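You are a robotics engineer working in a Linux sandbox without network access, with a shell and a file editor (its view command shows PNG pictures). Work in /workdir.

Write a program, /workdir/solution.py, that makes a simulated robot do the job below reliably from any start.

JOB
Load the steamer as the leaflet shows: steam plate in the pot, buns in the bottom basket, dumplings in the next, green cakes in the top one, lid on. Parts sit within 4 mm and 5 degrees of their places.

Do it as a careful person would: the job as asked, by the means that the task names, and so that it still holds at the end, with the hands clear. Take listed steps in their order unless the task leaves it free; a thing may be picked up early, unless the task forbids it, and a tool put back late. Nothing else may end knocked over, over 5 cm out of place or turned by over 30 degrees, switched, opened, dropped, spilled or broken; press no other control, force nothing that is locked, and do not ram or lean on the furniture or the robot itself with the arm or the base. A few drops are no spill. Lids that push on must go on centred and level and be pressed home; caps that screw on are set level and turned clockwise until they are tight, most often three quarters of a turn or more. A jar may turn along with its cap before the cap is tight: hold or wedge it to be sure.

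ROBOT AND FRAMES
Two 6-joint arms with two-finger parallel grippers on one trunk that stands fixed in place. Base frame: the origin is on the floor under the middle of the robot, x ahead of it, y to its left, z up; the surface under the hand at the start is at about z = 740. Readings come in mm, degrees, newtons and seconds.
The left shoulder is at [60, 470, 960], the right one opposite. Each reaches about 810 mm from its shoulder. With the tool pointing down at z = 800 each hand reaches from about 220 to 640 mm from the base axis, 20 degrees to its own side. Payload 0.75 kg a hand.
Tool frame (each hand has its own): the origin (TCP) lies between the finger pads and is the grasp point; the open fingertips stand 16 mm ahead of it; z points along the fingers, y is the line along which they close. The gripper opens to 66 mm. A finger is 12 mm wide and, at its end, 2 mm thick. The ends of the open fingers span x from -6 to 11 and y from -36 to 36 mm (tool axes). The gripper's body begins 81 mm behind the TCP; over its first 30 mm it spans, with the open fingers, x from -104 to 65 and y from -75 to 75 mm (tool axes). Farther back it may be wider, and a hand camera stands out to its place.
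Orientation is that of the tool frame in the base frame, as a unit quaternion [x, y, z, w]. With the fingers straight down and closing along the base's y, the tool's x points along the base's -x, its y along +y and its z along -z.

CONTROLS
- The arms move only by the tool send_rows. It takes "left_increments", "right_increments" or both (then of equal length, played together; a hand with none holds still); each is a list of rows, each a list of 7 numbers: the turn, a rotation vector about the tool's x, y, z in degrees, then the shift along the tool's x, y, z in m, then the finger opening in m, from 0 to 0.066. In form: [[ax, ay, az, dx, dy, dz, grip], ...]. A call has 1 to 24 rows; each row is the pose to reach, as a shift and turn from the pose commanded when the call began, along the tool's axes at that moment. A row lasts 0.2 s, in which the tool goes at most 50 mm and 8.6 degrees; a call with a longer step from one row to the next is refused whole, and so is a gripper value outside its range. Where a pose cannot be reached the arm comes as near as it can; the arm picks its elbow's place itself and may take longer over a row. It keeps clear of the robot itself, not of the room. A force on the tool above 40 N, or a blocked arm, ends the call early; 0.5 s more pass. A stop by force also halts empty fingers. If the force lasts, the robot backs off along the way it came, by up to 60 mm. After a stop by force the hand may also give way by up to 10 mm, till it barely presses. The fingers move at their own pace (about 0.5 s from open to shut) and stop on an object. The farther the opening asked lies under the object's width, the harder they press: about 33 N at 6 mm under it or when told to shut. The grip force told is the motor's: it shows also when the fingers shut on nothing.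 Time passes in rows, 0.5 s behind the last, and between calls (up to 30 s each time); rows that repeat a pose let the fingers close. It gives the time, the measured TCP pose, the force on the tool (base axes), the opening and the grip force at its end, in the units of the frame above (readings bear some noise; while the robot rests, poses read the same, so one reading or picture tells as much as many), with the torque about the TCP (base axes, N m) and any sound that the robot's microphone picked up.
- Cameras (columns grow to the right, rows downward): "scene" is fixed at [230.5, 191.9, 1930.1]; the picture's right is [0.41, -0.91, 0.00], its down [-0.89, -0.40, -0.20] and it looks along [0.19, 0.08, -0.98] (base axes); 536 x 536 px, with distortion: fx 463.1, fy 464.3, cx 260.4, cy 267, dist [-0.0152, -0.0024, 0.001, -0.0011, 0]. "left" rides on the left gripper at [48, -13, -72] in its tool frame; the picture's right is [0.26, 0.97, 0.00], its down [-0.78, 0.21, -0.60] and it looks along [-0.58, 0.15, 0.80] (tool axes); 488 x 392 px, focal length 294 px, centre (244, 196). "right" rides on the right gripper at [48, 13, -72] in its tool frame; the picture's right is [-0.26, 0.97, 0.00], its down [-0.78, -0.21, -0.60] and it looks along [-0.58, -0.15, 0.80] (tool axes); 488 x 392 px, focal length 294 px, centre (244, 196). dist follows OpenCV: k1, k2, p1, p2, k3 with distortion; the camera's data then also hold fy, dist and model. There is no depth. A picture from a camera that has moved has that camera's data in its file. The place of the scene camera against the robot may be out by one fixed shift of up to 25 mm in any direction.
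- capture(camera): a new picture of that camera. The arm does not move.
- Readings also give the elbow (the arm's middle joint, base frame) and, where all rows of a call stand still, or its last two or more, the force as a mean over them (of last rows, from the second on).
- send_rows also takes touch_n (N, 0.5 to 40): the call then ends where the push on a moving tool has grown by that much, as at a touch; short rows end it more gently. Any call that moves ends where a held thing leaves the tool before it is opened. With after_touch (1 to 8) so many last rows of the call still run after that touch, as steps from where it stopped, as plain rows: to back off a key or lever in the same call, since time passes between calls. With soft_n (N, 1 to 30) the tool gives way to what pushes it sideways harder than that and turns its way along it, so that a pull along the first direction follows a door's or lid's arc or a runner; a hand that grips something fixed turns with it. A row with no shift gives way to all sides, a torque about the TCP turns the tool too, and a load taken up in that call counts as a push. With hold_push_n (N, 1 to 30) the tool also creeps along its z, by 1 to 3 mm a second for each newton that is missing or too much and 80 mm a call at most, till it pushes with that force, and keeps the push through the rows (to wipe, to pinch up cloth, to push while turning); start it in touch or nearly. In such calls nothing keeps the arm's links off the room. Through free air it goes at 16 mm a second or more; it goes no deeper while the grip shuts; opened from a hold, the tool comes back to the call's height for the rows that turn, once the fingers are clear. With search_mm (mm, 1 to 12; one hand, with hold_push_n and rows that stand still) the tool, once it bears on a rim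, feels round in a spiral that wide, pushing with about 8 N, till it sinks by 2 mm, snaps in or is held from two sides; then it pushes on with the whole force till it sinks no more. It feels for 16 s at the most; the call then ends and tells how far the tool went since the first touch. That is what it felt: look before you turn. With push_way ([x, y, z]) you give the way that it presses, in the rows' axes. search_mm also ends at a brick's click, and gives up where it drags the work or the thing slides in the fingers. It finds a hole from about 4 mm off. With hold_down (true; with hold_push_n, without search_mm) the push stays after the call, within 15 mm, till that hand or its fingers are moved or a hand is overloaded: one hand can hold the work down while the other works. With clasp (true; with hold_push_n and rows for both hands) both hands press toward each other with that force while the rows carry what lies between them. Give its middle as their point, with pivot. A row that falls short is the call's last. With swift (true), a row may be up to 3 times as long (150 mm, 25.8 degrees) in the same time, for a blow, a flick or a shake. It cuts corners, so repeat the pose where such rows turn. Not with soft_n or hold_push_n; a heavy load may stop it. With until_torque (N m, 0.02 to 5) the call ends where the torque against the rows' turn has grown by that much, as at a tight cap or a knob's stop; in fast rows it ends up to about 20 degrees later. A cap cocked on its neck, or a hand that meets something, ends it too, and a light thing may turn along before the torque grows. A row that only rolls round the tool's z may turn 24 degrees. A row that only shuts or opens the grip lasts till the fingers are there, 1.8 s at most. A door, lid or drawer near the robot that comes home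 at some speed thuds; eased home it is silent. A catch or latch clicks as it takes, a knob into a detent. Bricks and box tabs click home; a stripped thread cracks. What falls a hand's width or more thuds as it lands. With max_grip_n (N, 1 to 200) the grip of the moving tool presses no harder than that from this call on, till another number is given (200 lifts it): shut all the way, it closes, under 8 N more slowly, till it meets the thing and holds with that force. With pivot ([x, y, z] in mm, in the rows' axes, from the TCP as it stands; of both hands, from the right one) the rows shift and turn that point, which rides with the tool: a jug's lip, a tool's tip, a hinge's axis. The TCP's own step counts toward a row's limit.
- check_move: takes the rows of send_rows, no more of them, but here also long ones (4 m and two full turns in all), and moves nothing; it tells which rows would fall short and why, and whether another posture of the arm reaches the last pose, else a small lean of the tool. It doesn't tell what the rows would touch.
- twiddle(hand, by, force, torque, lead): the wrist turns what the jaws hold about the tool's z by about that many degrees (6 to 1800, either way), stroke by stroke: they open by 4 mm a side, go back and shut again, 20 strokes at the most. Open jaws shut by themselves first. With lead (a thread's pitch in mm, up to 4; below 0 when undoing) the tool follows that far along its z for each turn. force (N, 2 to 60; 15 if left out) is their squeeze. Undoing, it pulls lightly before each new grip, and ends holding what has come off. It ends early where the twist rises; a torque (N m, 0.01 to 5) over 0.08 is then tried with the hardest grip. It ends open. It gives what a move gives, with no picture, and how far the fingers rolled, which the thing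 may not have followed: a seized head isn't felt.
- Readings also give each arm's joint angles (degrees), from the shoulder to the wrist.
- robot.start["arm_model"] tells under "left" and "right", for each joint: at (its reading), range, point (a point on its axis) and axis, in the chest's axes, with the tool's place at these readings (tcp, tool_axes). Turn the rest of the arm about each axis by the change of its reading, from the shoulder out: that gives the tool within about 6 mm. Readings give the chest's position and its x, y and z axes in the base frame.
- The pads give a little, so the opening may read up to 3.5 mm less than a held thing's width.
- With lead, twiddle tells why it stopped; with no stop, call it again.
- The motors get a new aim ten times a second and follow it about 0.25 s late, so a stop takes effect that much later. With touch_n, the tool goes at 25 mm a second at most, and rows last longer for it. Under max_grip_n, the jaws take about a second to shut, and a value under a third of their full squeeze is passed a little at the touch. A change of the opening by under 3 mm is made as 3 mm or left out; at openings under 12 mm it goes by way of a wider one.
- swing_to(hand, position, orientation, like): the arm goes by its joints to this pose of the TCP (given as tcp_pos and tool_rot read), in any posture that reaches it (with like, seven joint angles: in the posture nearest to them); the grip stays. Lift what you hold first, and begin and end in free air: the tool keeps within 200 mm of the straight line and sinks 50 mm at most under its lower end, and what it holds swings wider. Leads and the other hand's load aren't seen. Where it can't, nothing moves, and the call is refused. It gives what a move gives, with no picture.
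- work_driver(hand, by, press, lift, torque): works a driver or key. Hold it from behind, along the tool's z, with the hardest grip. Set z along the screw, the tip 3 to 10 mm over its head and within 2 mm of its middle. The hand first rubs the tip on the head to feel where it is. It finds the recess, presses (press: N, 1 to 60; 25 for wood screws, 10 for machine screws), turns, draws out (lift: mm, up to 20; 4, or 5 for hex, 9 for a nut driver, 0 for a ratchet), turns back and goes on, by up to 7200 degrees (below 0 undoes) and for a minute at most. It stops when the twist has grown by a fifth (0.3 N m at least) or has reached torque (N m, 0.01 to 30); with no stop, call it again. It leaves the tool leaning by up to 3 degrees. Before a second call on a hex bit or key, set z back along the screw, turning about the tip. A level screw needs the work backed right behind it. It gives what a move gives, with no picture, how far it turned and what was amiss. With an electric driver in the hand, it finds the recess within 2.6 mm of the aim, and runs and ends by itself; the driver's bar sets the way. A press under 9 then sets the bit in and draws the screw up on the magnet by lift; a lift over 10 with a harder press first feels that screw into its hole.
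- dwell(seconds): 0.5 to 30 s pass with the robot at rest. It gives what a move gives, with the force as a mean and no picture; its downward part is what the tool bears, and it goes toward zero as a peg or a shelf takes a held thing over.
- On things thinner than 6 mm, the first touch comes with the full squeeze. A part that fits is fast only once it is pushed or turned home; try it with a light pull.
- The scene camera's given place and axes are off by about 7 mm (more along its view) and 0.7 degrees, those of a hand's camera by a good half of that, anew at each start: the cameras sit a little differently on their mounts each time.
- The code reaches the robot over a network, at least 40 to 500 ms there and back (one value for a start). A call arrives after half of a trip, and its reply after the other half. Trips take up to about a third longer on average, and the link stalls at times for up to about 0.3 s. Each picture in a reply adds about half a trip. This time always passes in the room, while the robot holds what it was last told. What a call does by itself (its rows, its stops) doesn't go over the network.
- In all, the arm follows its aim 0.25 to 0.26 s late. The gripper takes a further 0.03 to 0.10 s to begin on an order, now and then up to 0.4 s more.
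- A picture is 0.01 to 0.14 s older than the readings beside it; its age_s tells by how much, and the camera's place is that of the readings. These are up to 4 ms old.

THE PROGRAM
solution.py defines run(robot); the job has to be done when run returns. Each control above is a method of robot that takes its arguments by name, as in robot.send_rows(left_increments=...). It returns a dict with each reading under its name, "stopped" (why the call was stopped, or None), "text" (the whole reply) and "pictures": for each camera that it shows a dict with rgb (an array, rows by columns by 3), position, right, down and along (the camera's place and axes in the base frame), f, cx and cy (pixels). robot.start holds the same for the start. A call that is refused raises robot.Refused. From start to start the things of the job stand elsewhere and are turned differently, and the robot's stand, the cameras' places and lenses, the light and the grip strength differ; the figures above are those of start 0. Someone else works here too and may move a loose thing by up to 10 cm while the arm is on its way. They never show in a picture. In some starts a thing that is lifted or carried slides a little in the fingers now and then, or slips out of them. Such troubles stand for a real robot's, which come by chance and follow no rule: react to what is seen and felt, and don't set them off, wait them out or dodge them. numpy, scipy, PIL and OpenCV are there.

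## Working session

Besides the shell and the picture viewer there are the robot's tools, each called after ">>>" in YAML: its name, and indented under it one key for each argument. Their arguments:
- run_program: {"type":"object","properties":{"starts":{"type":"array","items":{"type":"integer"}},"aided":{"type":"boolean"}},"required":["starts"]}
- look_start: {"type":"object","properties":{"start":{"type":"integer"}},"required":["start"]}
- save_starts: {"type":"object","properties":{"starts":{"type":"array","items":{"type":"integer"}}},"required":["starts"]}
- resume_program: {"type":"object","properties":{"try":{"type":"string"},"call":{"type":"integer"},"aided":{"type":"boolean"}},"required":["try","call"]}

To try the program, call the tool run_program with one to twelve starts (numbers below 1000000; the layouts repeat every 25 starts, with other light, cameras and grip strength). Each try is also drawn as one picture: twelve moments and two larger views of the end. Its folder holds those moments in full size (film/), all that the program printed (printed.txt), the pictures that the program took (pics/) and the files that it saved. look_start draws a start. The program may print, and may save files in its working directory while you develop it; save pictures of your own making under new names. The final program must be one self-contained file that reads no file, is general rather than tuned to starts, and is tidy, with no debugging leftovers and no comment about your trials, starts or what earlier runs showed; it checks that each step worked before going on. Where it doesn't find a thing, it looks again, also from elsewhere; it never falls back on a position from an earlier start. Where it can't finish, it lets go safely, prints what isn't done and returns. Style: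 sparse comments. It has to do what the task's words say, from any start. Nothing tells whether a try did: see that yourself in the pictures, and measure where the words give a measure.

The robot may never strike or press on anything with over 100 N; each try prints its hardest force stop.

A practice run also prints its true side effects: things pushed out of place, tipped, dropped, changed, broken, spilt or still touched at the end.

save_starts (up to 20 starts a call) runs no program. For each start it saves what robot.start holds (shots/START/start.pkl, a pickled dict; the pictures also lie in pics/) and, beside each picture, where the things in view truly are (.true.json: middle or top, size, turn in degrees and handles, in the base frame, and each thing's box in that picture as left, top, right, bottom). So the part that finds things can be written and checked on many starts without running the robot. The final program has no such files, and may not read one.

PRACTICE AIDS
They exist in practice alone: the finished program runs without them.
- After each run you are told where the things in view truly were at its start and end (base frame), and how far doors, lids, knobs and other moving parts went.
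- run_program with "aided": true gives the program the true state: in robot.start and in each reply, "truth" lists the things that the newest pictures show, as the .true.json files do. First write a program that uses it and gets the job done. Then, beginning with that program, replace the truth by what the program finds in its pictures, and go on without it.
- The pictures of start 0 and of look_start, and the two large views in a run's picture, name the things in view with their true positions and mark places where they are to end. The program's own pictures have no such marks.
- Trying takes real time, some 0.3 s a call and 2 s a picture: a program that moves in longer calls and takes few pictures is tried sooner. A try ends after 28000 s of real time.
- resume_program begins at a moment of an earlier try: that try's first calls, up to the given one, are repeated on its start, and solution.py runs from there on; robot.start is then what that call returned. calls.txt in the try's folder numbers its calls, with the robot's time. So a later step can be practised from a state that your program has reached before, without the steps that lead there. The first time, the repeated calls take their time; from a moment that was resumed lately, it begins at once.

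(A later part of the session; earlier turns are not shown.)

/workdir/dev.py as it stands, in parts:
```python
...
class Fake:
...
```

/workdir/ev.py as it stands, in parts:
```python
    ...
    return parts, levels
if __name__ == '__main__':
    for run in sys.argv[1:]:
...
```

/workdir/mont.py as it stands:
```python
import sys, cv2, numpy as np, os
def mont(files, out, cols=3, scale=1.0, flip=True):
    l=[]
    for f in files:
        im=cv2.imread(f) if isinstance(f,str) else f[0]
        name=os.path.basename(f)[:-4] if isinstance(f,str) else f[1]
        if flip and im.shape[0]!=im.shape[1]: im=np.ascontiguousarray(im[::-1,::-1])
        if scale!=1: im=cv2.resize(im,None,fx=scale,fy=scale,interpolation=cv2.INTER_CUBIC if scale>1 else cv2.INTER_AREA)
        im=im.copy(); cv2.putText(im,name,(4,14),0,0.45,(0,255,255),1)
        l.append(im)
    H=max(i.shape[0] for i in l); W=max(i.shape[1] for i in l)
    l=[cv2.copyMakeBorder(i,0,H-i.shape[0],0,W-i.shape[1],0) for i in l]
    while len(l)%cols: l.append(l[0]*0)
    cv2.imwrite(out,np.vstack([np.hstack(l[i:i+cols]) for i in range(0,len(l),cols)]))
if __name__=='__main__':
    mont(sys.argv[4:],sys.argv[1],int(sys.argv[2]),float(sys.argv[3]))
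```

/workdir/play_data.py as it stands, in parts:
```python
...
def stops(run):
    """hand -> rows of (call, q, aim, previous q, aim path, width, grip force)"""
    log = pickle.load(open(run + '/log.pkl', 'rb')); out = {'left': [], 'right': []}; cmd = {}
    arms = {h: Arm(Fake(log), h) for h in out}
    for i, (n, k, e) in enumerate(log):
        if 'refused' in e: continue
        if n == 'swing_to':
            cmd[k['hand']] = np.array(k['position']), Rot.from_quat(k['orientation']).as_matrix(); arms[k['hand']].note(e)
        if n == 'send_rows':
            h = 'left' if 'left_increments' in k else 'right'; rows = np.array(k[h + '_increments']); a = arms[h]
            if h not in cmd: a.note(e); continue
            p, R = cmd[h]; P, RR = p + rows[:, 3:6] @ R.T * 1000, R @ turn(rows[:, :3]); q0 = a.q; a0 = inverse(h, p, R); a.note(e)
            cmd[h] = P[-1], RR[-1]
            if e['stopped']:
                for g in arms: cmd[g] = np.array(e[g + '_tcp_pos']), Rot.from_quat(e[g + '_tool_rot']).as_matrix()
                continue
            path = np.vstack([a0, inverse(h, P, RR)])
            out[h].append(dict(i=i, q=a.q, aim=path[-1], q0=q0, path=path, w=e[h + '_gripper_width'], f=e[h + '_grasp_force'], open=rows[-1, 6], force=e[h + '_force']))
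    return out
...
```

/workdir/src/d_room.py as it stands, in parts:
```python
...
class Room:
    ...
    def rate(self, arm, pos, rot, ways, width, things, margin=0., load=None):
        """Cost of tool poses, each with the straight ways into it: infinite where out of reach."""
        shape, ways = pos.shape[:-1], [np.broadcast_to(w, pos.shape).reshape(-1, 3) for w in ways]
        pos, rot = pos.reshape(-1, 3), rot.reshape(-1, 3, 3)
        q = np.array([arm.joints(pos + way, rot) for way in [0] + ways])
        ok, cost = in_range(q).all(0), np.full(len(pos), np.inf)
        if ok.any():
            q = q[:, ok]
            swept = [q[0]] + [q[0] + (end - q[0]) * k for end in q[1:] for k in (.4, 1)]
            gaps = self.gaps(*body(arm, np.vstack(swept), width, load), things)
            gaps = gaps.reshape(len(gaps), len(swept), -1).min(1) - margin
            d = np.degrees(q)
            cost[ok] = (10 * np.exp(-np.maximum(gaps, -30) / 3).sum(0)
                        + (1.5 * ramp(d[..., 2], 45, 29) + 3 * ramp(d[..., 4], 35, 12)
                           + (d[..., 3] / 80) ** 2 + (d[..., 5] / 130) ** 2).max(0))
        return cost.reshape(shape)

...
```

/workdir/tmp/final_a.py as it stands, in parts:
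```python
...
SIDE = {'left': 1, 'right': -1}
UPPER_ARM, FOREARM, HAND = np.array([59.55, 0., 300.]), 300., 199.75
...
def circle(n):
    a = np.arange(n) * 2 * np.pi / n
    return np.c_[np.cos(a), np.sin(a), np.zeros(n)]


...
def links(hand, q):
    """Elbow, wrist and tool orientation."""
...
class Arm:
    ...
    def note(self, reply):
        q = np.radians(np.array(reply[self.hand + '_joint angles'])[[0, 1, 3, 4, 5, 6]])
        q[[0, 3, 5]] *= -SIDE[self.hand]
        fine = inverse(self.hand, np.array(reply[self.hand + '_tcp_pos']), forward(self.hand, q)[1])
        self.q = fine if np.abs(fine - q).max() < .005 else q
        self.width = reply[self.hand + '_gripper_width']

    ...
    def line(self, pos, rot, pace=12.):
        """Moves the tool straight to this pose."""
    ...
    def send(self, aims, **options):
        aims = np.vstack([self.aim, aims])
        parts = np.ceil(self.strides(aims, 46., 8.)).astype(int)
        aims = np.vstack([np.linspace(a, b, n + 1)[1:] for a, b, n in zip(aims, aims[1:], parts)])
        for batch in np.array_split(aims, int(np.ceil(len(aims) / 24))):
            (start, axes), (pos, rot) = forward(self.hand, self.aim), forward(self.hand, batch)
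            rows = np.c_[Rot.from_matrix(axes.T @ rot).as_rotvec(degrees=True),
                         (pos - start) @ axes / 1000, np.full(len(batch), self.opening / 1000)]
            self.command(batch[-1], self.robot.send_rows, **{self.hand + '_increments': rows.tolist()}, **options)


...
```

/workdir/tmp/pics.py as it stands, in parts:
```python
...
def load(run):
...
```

View /workdir/tmp/a.png

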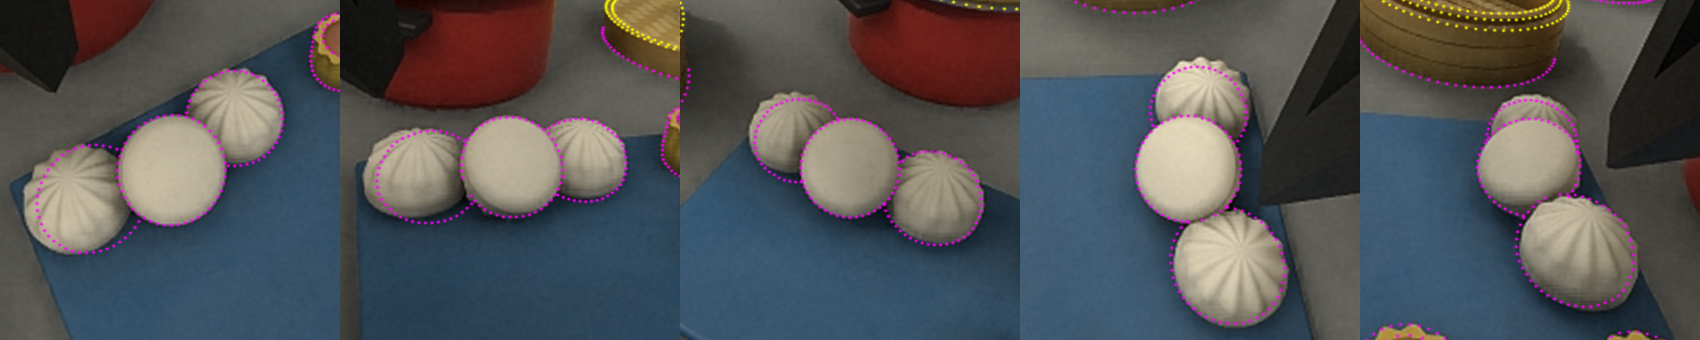

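```bash
cd /workdir && cp -r src tmp/src_024 && grep -n 'detect(\|self.real(\|def real\|candidates(' src/*.py mock.py && sed -n '/def search/,/def confirm/p' src/e_job.py && cat tmp/m6.py && python3 tmp/m6.py 'runs/023*' | cut -c1-200 && sed -n '/def follow/,/def line/p' src/c_arm.py && grep -n 'def \|^class' mock.py
```

```text
src/b_zfit.py:230:def candidates(kind, views, level):
src/b_zfit.py:267:def detect(kind, views, others, levels=(TABLE,), most=1):
src/b_zfit.py:271:    for _, guess in sorted(sum([candidates(kind, views, z + rise) for z in levels], []), key=lambda c: -c[0]):
src/e_job.py:143:            found += detect(kind, views, found, most=count)
src/e_job.py:200:        self.room.things = self.real(self.room.things)
src/e_job.py:207:    def real(self, things):
src/e_job.py:212:        for thing in self.real(found):
src/e_job.py:240:                self.merge(arm, detect(kind, views, self.room.things, self.levels(kind), missing), views)
src/e_job.py:279:            found = self.real(detect(thing.kind, views, others, self.levels(thing.kind))) if len(views) > 1 else []
src/e_job.py:634:            for seen in self.real(detect(rim.kind, views, self.room.but(top, *self.stack), [rim.pos[2]])):
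mock.py:74:def detect(kind, views, others, levels=(TABLE,), most=1):
    def search(self, thing):
        """Looks around for a thing that is no longer where it was, and then all over the table."""
        dbg('SEARCH', thing.kind, thing.pos)
        arm, others, views, used = self.nearer_arm(thing), self.room.but(thing), [], []
        centre = Thing('lid', thing.pos)
        for _ in range(5):
            views.append(self.view(arm, centre, (-40, 0, 180), used=used))
            used.append(views[-1].pos)
            found = self.real(detect(thing.kind, views, others, self.levels(thing.kind))) if len(views) > 1 else []
            if found:
                thing.become(found[0])
                dbg('found', thing.middle, float(thing.tilt), float(found[0].match), found[0].points)
                if self.examine(thing):
                    return
                views = []
        self.room.things.remove(thing)
        self.stock(thing.kind, len(self.loose(thing.kind)) + 1)
        raise Trouble('a %s had gone from its place' % thing.kind)

    def confirm(self, thing):
import sys,glob,re; import numpy as np
np.set_printoptions(precision=1,suppress=True,linewidth=200)
for run in sorted(glob.glob(sys.argv[1])):
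    txt=open(run+'/notes.txt').read(); out=run[-7:]
    for h in ('left','right'):
        m=re.findall(r'follow %s (\d+) \[(.*?)\] \[(.*?)\] [\d.]+ \[(.*?)\]'%h,txt)
        e=np.array([x[1].split() for x in m],float); b=np.array([x[3].split() for x in m],float)
        n=np.linalg.norm(e,axis=1)
        out+=' | %s p50 %.1f p95 %.1f max %.0f b2 %.1f..%.1f'%(h[0],np.median(n),np.percentile(n,95),n.max(),b[20:,1].min(),b[20:,1].max())
    g=np.array([x.split() for x in re.findall(r'grasped \w+ [\d.]+ \[(.*?)\]',txt)],float)
    print(out,'| grasp max',abs(g).max(0))
start72 | l p50 2.1 p95 6.9 max 30 b2 -1.9..0.3 | r p50 2.2 p95 4.7 max 6 b2 -0.9..0.2 | grasp max [4.5 5.2 6.4]
start73 | l p50 2.0 p95 5.6 max 13 b2 -1.3..0.3 | r p50 2.3 p95 9.4 max 19 b2 -1.3..-0.0 | grasp max [5.7 2.9 7.6]
start74 | l p50 1.4 p95 3.4 max 7 b2 -0.3..0.3 | r p50 1.6 p95 3.8 max 5 b2 -0.3..0.2 | grasp max [2.2 2.3 3. ]
start75 | l p50 1.6 p95 7.9 max 24 b2 -1.7..0.3 | r p50 1.6 p95 4.6 max 7 b2 -0.4..0.1 | grasp max [3.  2.6 6.7]
start76 | l p50 1.8 p95 6.4 max 26 b2 -2.1..0.1 | r p50 2.1 p95 7.3 max 12 b2 -1.2..0.1 | grasp max [9.7 3.8 6. ]
start77 | l p50 1.7 p95 5.8 max 16 b2 -2.0..0.4 | r p50 1.6 p95 4.8 max 7 b2 -0.5..0.1 | grasp max [5.4 3.  5.8]
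start78 | l p50 3.0 p95 8.9 max 16 b2 -2.5..0.3 | r p50 2.7 p95 9.1 max 13 b2 -0.7..0.1 | grasp max [7.  5.5 9.9]
start79 | l p50 1.4 p95 3.4 max 6 b2 -0.4..0.2 | r p50 1.5 p95 3.6 max 4 b2 -0.1..0.3 | grasp max [2.8 2.  3.5]
start80 | l p50 1.8 p95 4.5 max 14 b2 -0.7..0.4 | r p50 1.5 p95 3.9 max 6 b2 -0.1..0.3 | grasp max [4.8 1.4 3.3]
start81 | l p50 1.8 p95 4.3 max 11 b2 -0.5..0.2 | r p50 1.7 p95 4.3 max 6 b2 -0.3..0.1 | grasp max [7.3 1.4 5.7]
start82 | l p50 1.4 p95 3.4 max 9 b2 -0.2..0.3 | r p50 1.3 p95 3.1 max 7 b2 -0.1..0.1 | grasp max [2.6 1.7 3. ]
start83 | l p50 1.7 p95 4.4 max 13 b2 -1.0..0.2 | r p50 3.3 p95 13.7 max 21 b2 -1.4..-0.1 | grasp max [5.9 2.8 6.9]
    def follow(self, path, pace=30., touching=False):
        """Runs along joint waypoints, leading by the friction band, and ends with the command in its middle."""
        path = np.vstack([self.q, path])
        along = np.r_[0, np.cumsum(self.strides(path, pace, 3 + pace / 10))]
        n = int(np.ceil(along[-1])) + 1
        speed = np.minimum(1, np.minimum(np.arange(1, n + 1) / 2.5, np.arange(n, 0, -1) / 3.5))
        at = np.cumsum(speed) / speed.sum() * along[-1]
        steps, aims = np.transpose([np.interp(at, along, joint) for joint in path.T]), []
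        for q, earlier in zip(steps, np.vstack([path[[0] * 4], steps])):
            sag, band = self.play(q)
            aims.append(q - sag + np.clip(4 * (q - earlier), -band, band))
        self.send(aims + aims[-1:] * 3 + [path[-1] - sag])
        if not touching:
            self.bias += np.clip(.3 * (self.q - path[-1]), -.003, .003)
        dbg('   follow', self.hand, n, self.pose()[0] - self.pose(path[-1])[0], np.degrees(self.q - path[-1]), self.width, np.degrees(self.bias))

    def line(self, pos, rot, pace=12.):
7:def make():
13:def fall(t, random=False):
28:class Robot:
31:    def __init__(s): s.held = {}; s.w = dict(left=66., right=66.)
32:    def reply(s, stopped=None):
34:    def swing_to(s, hand, position, orientation):
36:    def send_rows(s, max_grip_n=None, **k):
59:def note(arm, reply): arm.q, arm.width = robot.q[arm.hand], robot.w[arm.hand]
61:class Shot:
62:    def __init__(s, arm): s.pos = arm.camera(arm.q)[0]; s.axes = arm.camera(arm.q)[1]; robot.calls += 1
63:    def sees(s, t): return unit(t.middle - s.pos) @ s.axes[:, 2] > .75 and norm(t.middle - s.pos) < 600
65:def true(t, reach):
68:def seen_as(o):
70:def fit(t, views, others=(), *a, **k):
73:def fit_tumbled(t, views, others): return seen_as(true(t, 16)) if true(t, 16) else t.copy()
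74:def detect(kind, views, others, levels=(TABLE,), most=1):
80:def line(arm, pos, rot, pace=12.):
84:def survey():
94:            def __class_getitem__(c, k): return [(0, 0, dict(truth=[dict(name=t.kind, centre=t.middle, tilt=round(t.tilt)) for t in W.things]))]
```

```bash
cd /workdir && cat > tmp/m7.py <<'E'
import sys; sys.path.insert(0,'/workdir')
from dev import *
import re
import matplotlib; matplotlib.use('Agg'); import matplotlib.pyplot as plt
E
python3 -c "import matplotlib; print(matplotlib.__version__)"; grep '   follow' runs/023_start75/notes.txt | sed -n 100,104p; python3 - <<'E'
import pickle
l=pickle.load(open('/workdir/runs/023_start75/log.pkl','rb'))
print(l[300][0],{k:(v if k!='text' else v[:600]) for k,v in l[300][2].items()})
E
```

```text
211    follow left 4 [-0.7 -1.1  0.7] [-0.3 -0.1 -0.   0.2  0.1 -0.5] 48.70 [ 0.   0.1  0.  -0.1 -0.1  0.1]
212    follow left 4 [-1.1 -1.1 -0.9] [-0.2  0.2 -0.1 -0.2  0.1  0. ] 48.70 [-0.   0.2  0.  -0.1 -0.1  0.1]
215    follow left 28 [0.2 1.3 0.8] [ 0.1 -0.1  0.1 -0.  -0.   0. ] 48.70 [ 0.   0.1  0.  -0.1 -0.1  0.1]
218    follow left 5 [-0.3 -0.   1.1] [ 0.  -0.2  0.1 -0.2  0.   0.2] 48.70 [ 0.   0.1  0.1 -0.2 -0.1  0.1]
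220    follow left 2 [ 1.   0.6 -0.6] [ 0.1  0.1 -0.1  0.1 -0.2  0.1] 48.70 [ 0.   0.1  0.1 -0.2 -0.1  0.2]
send_rows {'stopped': None, 'text': 'time: 782.5\nleft_tcp_pos: [584.4, 373.1, 928.3]\nleft_tool_rot: [0.115, 0.993, -0.009, 0.003]\nleft_force: [5.1, -0.6, -1.4]\nleft_moment: [0.08, 0.04, 0.02]\nleft_gripper_width: 10.9\nleft_grasp_force: 26.9\nleft_joint angles: [10.1, 38.6, 0.0, 57.0, 1.0, 84.1, -3.3]\nleft_elbow: [289.9, 429.1, 1156.9]\nright_tcp_pos: [400.5, -474.4, 1022.9]\nright_tool_rot: [-0.676, 0.714, 0.116, 0.143]\nright_force: [0.1, -0.4, -0.8]\nright_moment: [-0.01, 0.01, 0.02]\nright_gripper_width: 66.0\nright_grasp_force: 0.0\nright_joint angles: [-12.9, -2.9, 0.0, 103.2, 21.3, 82.3, -103.2]\nright_elbow: [103.1, -480.1, 1263.1]\n', 'time': 782.5, 'left_tcp_pos': [584.4, 373.1, 928.3], 'left_tool_rot': [0.115, 0.993, -0.009, 0.003], 'left_force': [5.1, -0.6, -1.4], 'left_moment': [0.08, 0.04, 0.02], 'left_gripper_width': 10.9, 'left_grasp_force': 26.9, 'left_joint angles': [10.1, 38.6, 0.0, 57.0, 1.0, 84.1, -3.3], 'left_elbow': [289.9, 429.1, 1156.9], 'right_tcp_pos': [400.5, -474.4, 1022.9], 'right_tool_rot': [-0.676, 0.714, 0.116, 0.143], 'right_force': [0.1, -0.4, -0.8], 'right_moment': [-0.01, 0.01, 0.02], 'right_gripper_width': 66.0, 'right_grasp_force': 0.0, 'right_joint angles': [-12.9, -2.9, 0.0, 103.2, 21.3, 82.3, -103.2], 'right_elbow': [103.1, -480.1, 1263.1], "left joints allow a turn about the tool's z of": [170.0, -170.0], 'chest position': [0.0, 0.1, 959.9], 'chest axes': [[1.0, 0.0, 0.0], [0.0, 1.0, 0.0], [0.0, 0.0, 1.0]], 'pictures': {}}Traceback (most recent call last):
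  File "<string>", line 1, in <module>
    import matplotlib; print(matplotlib.__version__)
    ^^^^^^^^^^^^^^^^^
ModuleNotFoundError: No module named 'matplotlib'
```

```bash
cd /workdir && cat > tmp/m7.py <<'E'
import sys; sys.path.insert(0,'/workdir')
from dev import *
import re
def data(run,h='left'):
    log=pickle.load(open(run+'/log.pkl','rb')); a=Arm(Fake(log),h); rows=[]; pb=np.zeros(6); pq=None
    for m in re.finditer(r'(\d+) +follow %s (\d+) \[(.*?)\] \[(.*?)\] ([\d.]+) \[(.*?)\]'%h,open(run+'/notes.txt').read()):
        i=int(m[1]); r=None
        for j in (i,i-1):
            if j<len(log) and log[j][0]=='send_rows' and h+'_increments' in log[j][1] and 'time' in log[j][2]: r=log[j][2]; break
        if r is None: continue
        a.note(r); e=np.array(m[4].split(),float); b=np.array(m[6].split(),float)
        _,w,rot=links(h,a.q+np.vstack([np.zeros(6),np.eye(6)])/1000); hh=w[:,2]+rot[:,2,2]*HAND/2; lever=hh[0]-hh[1:]
        d=0 if pq is None else np.degrees(a.q-pq)[1]
        rows.append([r['time'],lever[1],e[1]+pb[1],e[1],d,int(m[2]),np.degrees(a.q[1]),float(m[5]),np.degrees(a.q[2]),np.degrees(a.q[0])]); pb=b; pq=a.q
    return np.array(rows)
def plot(x,y,c,xr,yr,name):
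    im=np.full((230,390,3),255,np.uint8)
    for k in range(int(yr[0]),int(yr[1])+1): v=int(229-(k-yr[0])/(yr[1]-yr[0])*229); cv2.line(im,(0,v),(389,v),(0,0,0) if k==0 else (210,210,210))
    for a,b,cc in zip(x,y,c): cv2.circle(im,(int((a-xr[0])/(xr[1]-xr[0])*389),int(229-(b-yr[0])/(yr[1]-yr[0])*229)),2,(0,0,255) if cc>0 else (255,0,0),-1)
    cv2.putText(im,name,(4,225),0,.45,(0,0,0),1); cv2.rectangle(im,(0,0),(389,229),(0,0,0)); return im
if __name__=='__main__':
    ims=[]
    for s in (72,75,76,78):
        d=data('runs/023_start%d'%s); d=d[d[:,5]>4]
        ims.append(np.hstack([plot(d[:,0],d[:,2],d[:,4],(0,d[-1,0]),(-3.5,1.5),'%d time'%s),plot(d[:,1],d[:,2],d[:,4],(.15,.65),(-3.5,1.5),'lever'),plot(d[:,6],d[:,2],d[:,4],(-30,70),(-3.5,1.5),'q1'),plot(d[:,9],d[:,2],d[:,4],(-80,60),(-3.5,1.5),'q0')]))
    cv2.imwrite('tmp/a.png',np.vstack(ims))
E
python3 tmp/m7.py
```

```text
(no output)
```

View /workdir/tmp/a.png

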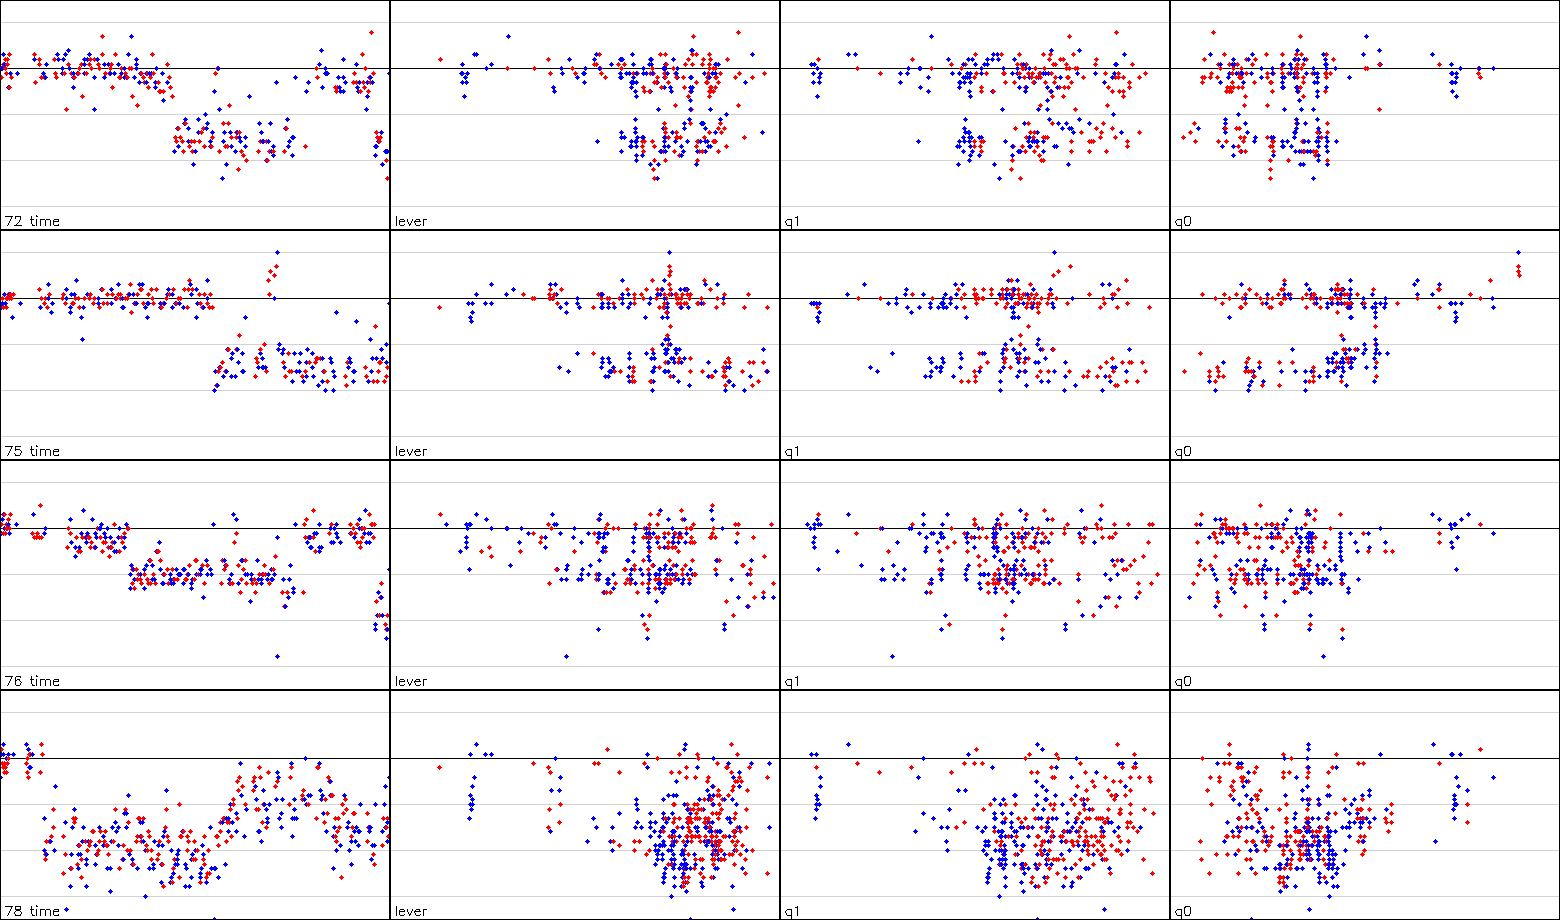

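```bash
cd /workdir && cat > tmp/m8.py <<'E'
import sys; sys.path.insert(0,'/workdir/tmp')
from m7 import *
for run in sorted(glob.glob('runs/02[23]_*')):
    log=pickle.load(open(run+'/log.pkl','rb')); D={h:data(run,h) for h in SIDE}
    for i,e in enumerate(log):
        r=e[2]
        if e[0]=='send_rows' and (r.get('stopped') or 'out of reach' in r.get('text','')):
            h='left' if 'left_increments' in e[1] else 'right'; d=D[h]; d=d[d[:,5]>4]
            b=d[d[:,0]<r['time']][-8:,2]; a=d[d[:,0]>r['time']][:8,2]
            print(run[-7:],i,h,round(r['time']),'before %.1f after %.1f'%(np.median(b),np.median(a)),(r['stopped'] or r['text'][:90].replace('\n',' '))[:130])
E
python3 tmp/m8.py 2>/dev/null
```

```text
start60 695 left 1621 before -0.3 after -1.4 stopped in row 7 (left hand): the held thing left the tool; the commanded pose is now the measured one
start66 826 left 2110 before -0.2 after -1.8 stopped in row 9 (left hand): the held thing left the tool; the commanded pose is now the measured one
start67 293 left 697 before 0.0 after -1.2 stopped in row 6 (left hand): the held thing left the tool; the commanded pose is now the measured one
start67 851 left 1888 before -1.2 after -1.6 stopped in row 8 (left hand): the held thing left the tool; the commanded pose is now the measured one
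start68 234 left 634 before -0.1 after -0.7 stopped in row 9 (left hand): the held thing left the tool; the commanded pose is now the measured one
start69 220 left 528 before 0.1 after -1.1 stopped in row 15 (left hand): the held thing left the tool; the commanded pose is now the measured one
start72 431 left 1026 before -0.3 after -1.5 stopped in row 8 (left hand): the held thing left the tool; the commanded pose is now the measured one
start72 764 right 1780 before -0.3 after -0.8 stopped in row 7 (right hand): the held thing left the tool; the commanded pose is now the measured one
start72 954 left 2219 before -0.2 after -1.6 stopped in row 5 (left hand): the held thing left the tool; the commanded pose is now the measured one
start73 163 right 428 before -0.2 after -1.5 stopped in row 7 (right hand): the held thing left the tool; the commanded pose is now the measured one
start73 378 left 937 before -0.3 after -1.1 stopped in row 8 (left hand): the held thing left the tool; the commanded pose is now the measured one
start75 453 left 1152 before -0.1 after -1.8 stopped in row 7 (left hand): the held thing left the tool; the commanded pose is now the measured one
start76 126 right 339 before 0.1 after -1.2 stopped in row 5 (right hand): the held thing left the tool; the commanded pose is now the measured one
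start76 327 left 800 before -0.1 after -1.1 stopped in row 6 (left hand): the held thing left the tool; the commanded pose is now the measured one
start76 737 left 1699 before -1.0 after -1.4 stopped in row 8 (left hand): the held thing left the tool; the commanded pose is now the measured one
start76 797 right 1839 before -0.4 after -0.8 stopped in row 7 (right hand): the held thing left the tool; the commanded pose is now the measured one
start76 1001 left 2309 before 0.0 after -1.8 stopped in row 7 (left hand): the held thing left the tool; the commanded pose is now the measured one
start77 667 left 1446 before 0.1 after -1.5 stopped in row 10 (left hand): the held thing left the tool; the commanded pose is now the measured one
start77 815 left 1779 before -1.8 after -1.1 stopped in row 8 (left hand): the held thing left the tool; the commanded pose is now the measured one
start78 122 left 366 before 0.1 after -1.9 stopped in row 7 (left hand): the held thing left the tool; the commanded pose is now the measured one
start78 754 left 1888 before -1.4 after -1.4 stopped in row 9 (left hand): the held thing left the tool; the commanded pose is now the measured one
start78 1119 left 2797 before -0.8 after -1.7 stopped in row 7 (left hand): the held thing left the tool; the commanded pose is now the measured one
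start83 166 right 411 before -0.1 after -1.6 stopped in row 6 (right hand): the held thing left the tool; the commanded pose is now the measured one
start83 188 right 462 before -1.5 after -1.7 stopped in row 5 (right hand): the held thing left the tool; the commanded pose is now the measured one
start83 294 left 694 before -0.2 after -0.8 stopped in row 7 (left hand): the held thing left the tool; the commanded pose is now the measured one
start83 850 right 1911 before -0.5 after -1.7 stopped in row 10 (right hand): the held thing left the tool; the commanded pose is now the measured one
```

```bash
cd /workdir && cat > tmp/m9.py <<'E'
import sys; sys.path.insert(0,'/workdir/tmp')
from m7 import *
for run in sorted(glob.glob('runs/02[23]_*')):
    log=pickle.load(open(run+'/log.pkl','rb')); D={h:data(run,h) for h in SIDE}
    ev=[(e[2]['time'],'left' if 'left_increments' in e[1] else 'right',i) for i,e in enumerate(log) if e[0]=='send_rows' and e[2].get('stopped')]
    if not ev: continue
    t,h,i=ev[0]; o='left' if h=='right' else 'right'; end=min([x[0] for x in ev[1:]]+[1e9])
    d=D[o]; d=d[d[:,5]>4]; b=d[d[:,0]<t][-25:,2]; a=d[(d[:,0]>t)&(d[:,0]<end)][:25,2]
    nxt=[e[2] for e in log[i+1:i+12] if 'time' in e[2] and o+'_tcp_pos' in e[2]]
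    print(run[-7:],'other',o,'before %.2f after %.2f n %d'%(np.mean(b),np.mean(a) if len(a) else np.nan,len(a)),log[i-1][2].get(o+'_tcp_pos'),log[i][2][o+'_tcp_pos'],nxt[1][o+'_tcp_pos'])
E
python3 tmp/m9.py 2>/dev/null; sed -n '/def swing/,/def play/p' src/c_arm.py; sed -n 28,84p mock.py
```

```text
start60 other right before 0.02 after -0.31 n 25 None [409.0, -465.6, 1016.0] [409.1, -465.7, 1016.0]
start66 other right before -0.02 after -0.21 n 8 [386.8, -475.7, 1024.4] [386.8, -475.7, 1024.4] [386.8, -475.7, 1024.5]
start67 other right before 0.04 after -0.50 n 25 [397.8, -471.6, 1017.8] [397.8, -471.6, 1017.8] [397.8, -471.6, 1017.8]
start68 other right before -0.04 after -0.47 n 25 [392.5, -477.5, 1021.5] [392.5, -477.5, 1021.5] [392.5, -477.5, 1021.5]
start69 other right before -0.06 after -0.44 n 25 None [413.4, -466.2, 1022.2] [413.4, -466.2, 1022.2]
start72 other right before 0.01 after -0.44 n 19 [389.0, -477.1, 1022.8] [389.0, -477.1, 1022.8] [389.0, -477.1, 1022.8]
start73 other left before -0.19 after -0.18 n 25 [281.8, 562.6, 1057.4] [281.8, 562.6, 1057.4] [281.8, 562.6, 1057.4]
start75 other right before -0.11 after -0.25 n 24 [400.5, -474.4, 1022.9] [400.5, -474.4, 1022.9] [400.5, -474.4, 1022.9]
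start76 other left before 0.04 after -0.22 n 25 None [295.2, 553.7, 1062.2] [295.2, 553.7, 1062.2]
start77 other right before -0.06 after -0.35 n 21 [383.9, -475.3, 1022.0] [383.9, -475.3, 1022.0] [383.9, -475.3, 1022.0]
start78 other right before -0.06 after -0.20 n 9 [407.5, -475.5, 1014.6] [407.5, -475.5, 1014.8] [407.5, -475.5, 1014.7]
start83 other left before -0.10 after nan n 0 [282.6, 570.5, 1057.9] [282.9, 570.6, 1057.9] [282.6, 570.6, 1057.9]
    def swing(self, q):
        pos, rot = forward(self.hand, q)
        self.command(q, self.robot.swing_to, hand=self.hand, position=pos.tolist(),
                     orientation=Rot.from_matrix(rot).as_quat().tolist())

    def command(self, aim, control, **arguments):
        try:
            reply = control(**arguments)
        except self.robot.Refused as refusal:
            raise Trouble(refusal)
        self.aim = aim
        for arm in (self, self.other):
            arm.note(reply)
            if reply['stopped']:
                arm.aim, arm.bias = arm.q, np.zeros(6)
        if self.load and (self.width < 5 or 'left the tool' in (reply['stopped'] or '')):
            raise Slip('the %s slipped out of the fingers' % self.load.kind)
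        if reply['stopped']:
            raise Trouble('the %s arm was %s' % (self.hand, reply['stopped'].split(';')[0]))
        if 'out of reach' in reply['text']:
            self.bias = np.zeros(6)
            self.aim = self.q - self.play(self.q)[0]
            raise Trouble('the %s arm fell short' % self.hand)

    def play(self, q):
class Robot:
    class Refused(Exception): pass
    start = first; calls = 0; worst = 0
    def __init__(s): s.held = {}; s.w = dict(left=66., right=66.)
    def reply(s, stopped=None):
        s.calls += 1; return dict(stopped=stopped, text='')
    def swing_to(s, hand, position, orientation):
        s.q[hand] = s.cmd[hand] = inverse(hand, np.array(position), Rot.from_quat(orientation).as_matrix()); return s.reply()
    def send_rows(s, max_grip_n=None, **k):
        (name, rows), = k.items(); h = name.split('_')[0]; p0, r0 = forward(h, s.cmd[h]); assert len(rows) <= 24
        for row in np.array(rows):
            p, r = p0 + r0 @ row[3:6] * 1000, r0 @ turn(row[:3]); s.q[h] = s.cmd[h] = inverse(h, p, r)
            if h in s.held:
                t, lp, la, ly = s.held[h]; t.pos, t.axis = p + r @ lp, r @ la
                if ly is not None: t.yaw = ly + heading(r)
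                if row[6] > .001: del s.held[h]; t.pos = t.pos + rng.normal(size=3) * .9; fall(t)
                elif rng.random() < SLIP:
                    del s.held[h]; fall(t, True); s.w[h] = 0; print('   (slip %s -> %s tilt %.0f)' % (t.kind, t.middle.round(), t.tilt)); return s.reply('stopped: the held thing left the tool; x')
            if h not in s.held:
                if row[6] < .001 and s.w[h] > 0:
                    s.w[h] = 0
                    for t in W.things[1:]:
                        rad, hh, w, _ = GRIPS[t.kind]; rel = p + r @ PINCH - t.pos - t.axis * hh
                        if abs(norm(rel) - rad) < 7: s.held[h] = t, (t.pos - p) @ r, t.axis @ r, None if t.yaw is None else t.yaw - heading(r); s.w[h] = w - .5; break
                elif row[6] > .001: s.w[h] = row[6] * 1000
            load = s.held[h][0] if h in s.held else None
            g = W.gaps(*body(arms[h], s.q[h][None], max(s.w[h], 12)), W.but(load)).min()
            if g < -3.5: print('   (hand gap %.1f at %s)' % (g, p.round()))
        return s.reply()
robot = Robot(); job = Job(robot); arms = {a.hand: a for a in job.arms}
robot.q = {h: a.q for h, a in arms.items()}; robot.cmd = dict(robot.q)
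def note(arm, reply): arm.q, arm.width = robot.q[arm.hand], robot.w[arm.hand]
Arm.note = note; Arm.play = lambda arm, q: (np.zeros(6), np.zeros(6))
class Shot:
    def __init__(s, arm): s.pos = arm.camera(arm.q)[0]; s.axes = arm.camera(arm.q)[1]; robot.calls += 1
    def sees(s, t): return unit(t.middle - s.pos) @ s.axes[:, 2] > .75 and norm(t.middle - s.pos) < 600
Arm.look = lambda arm: Shot(arm)
def true(t, reach):
    c = [o for o in W.things if o.kind == t.kind and norm(o.middle - t.middle) < reach]
    return min(c, key=lambda o: norm(o.middle - t.middle)) if c else None
def seen_as(o):
    t = o.copy(); t.match, t.points = .8, 200; return t
def fit(t, views, others=(), *a, **k):
    o = true(t, 16); out = t.copy(); out.points = 200 * any(v.sees(t) for v in views)
    return seen_as(o) if o and out.points and o.axis @ t.axis > .8 else out
def fit_tumbled(t, views, others): return seen_as(true(t, 16)) if true(t, 16) else t.copy()
def detect(kind, views, others, levels=(TABLE,), most=1):
    return [seen_as(o) for o in W.things if o.kind == kind and any(v.sees(o) for v in views) and not any(clash(o, k) for k in others) and (o.pos[2] < 790 or abs(o.middle[2] - np.array(levels) - 15).min() < 20)][:most]
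dev.fit, dev.fit_tumbled, dev.detect = fit, fit_tumbled, detect
dev.wrong_way_up = lambda *a: False; dev.slat_direction = lambda t, v: true(t, 16).yaw; dev.handle_direction = lambda t, v: W.things[0].yaw
dev.red_wall = lambda v, pot: W.things[0].pos + [-14, -58, 40]
_line = Arm.line
def line(arm, pos, rot, pace=12.):
    if pace == 5.: W.things[0].pos = job.stack[0].pos + [1, -1, 0]
    _line(arm, pos, rot, pace)
Arm.line = line
def survey():
```

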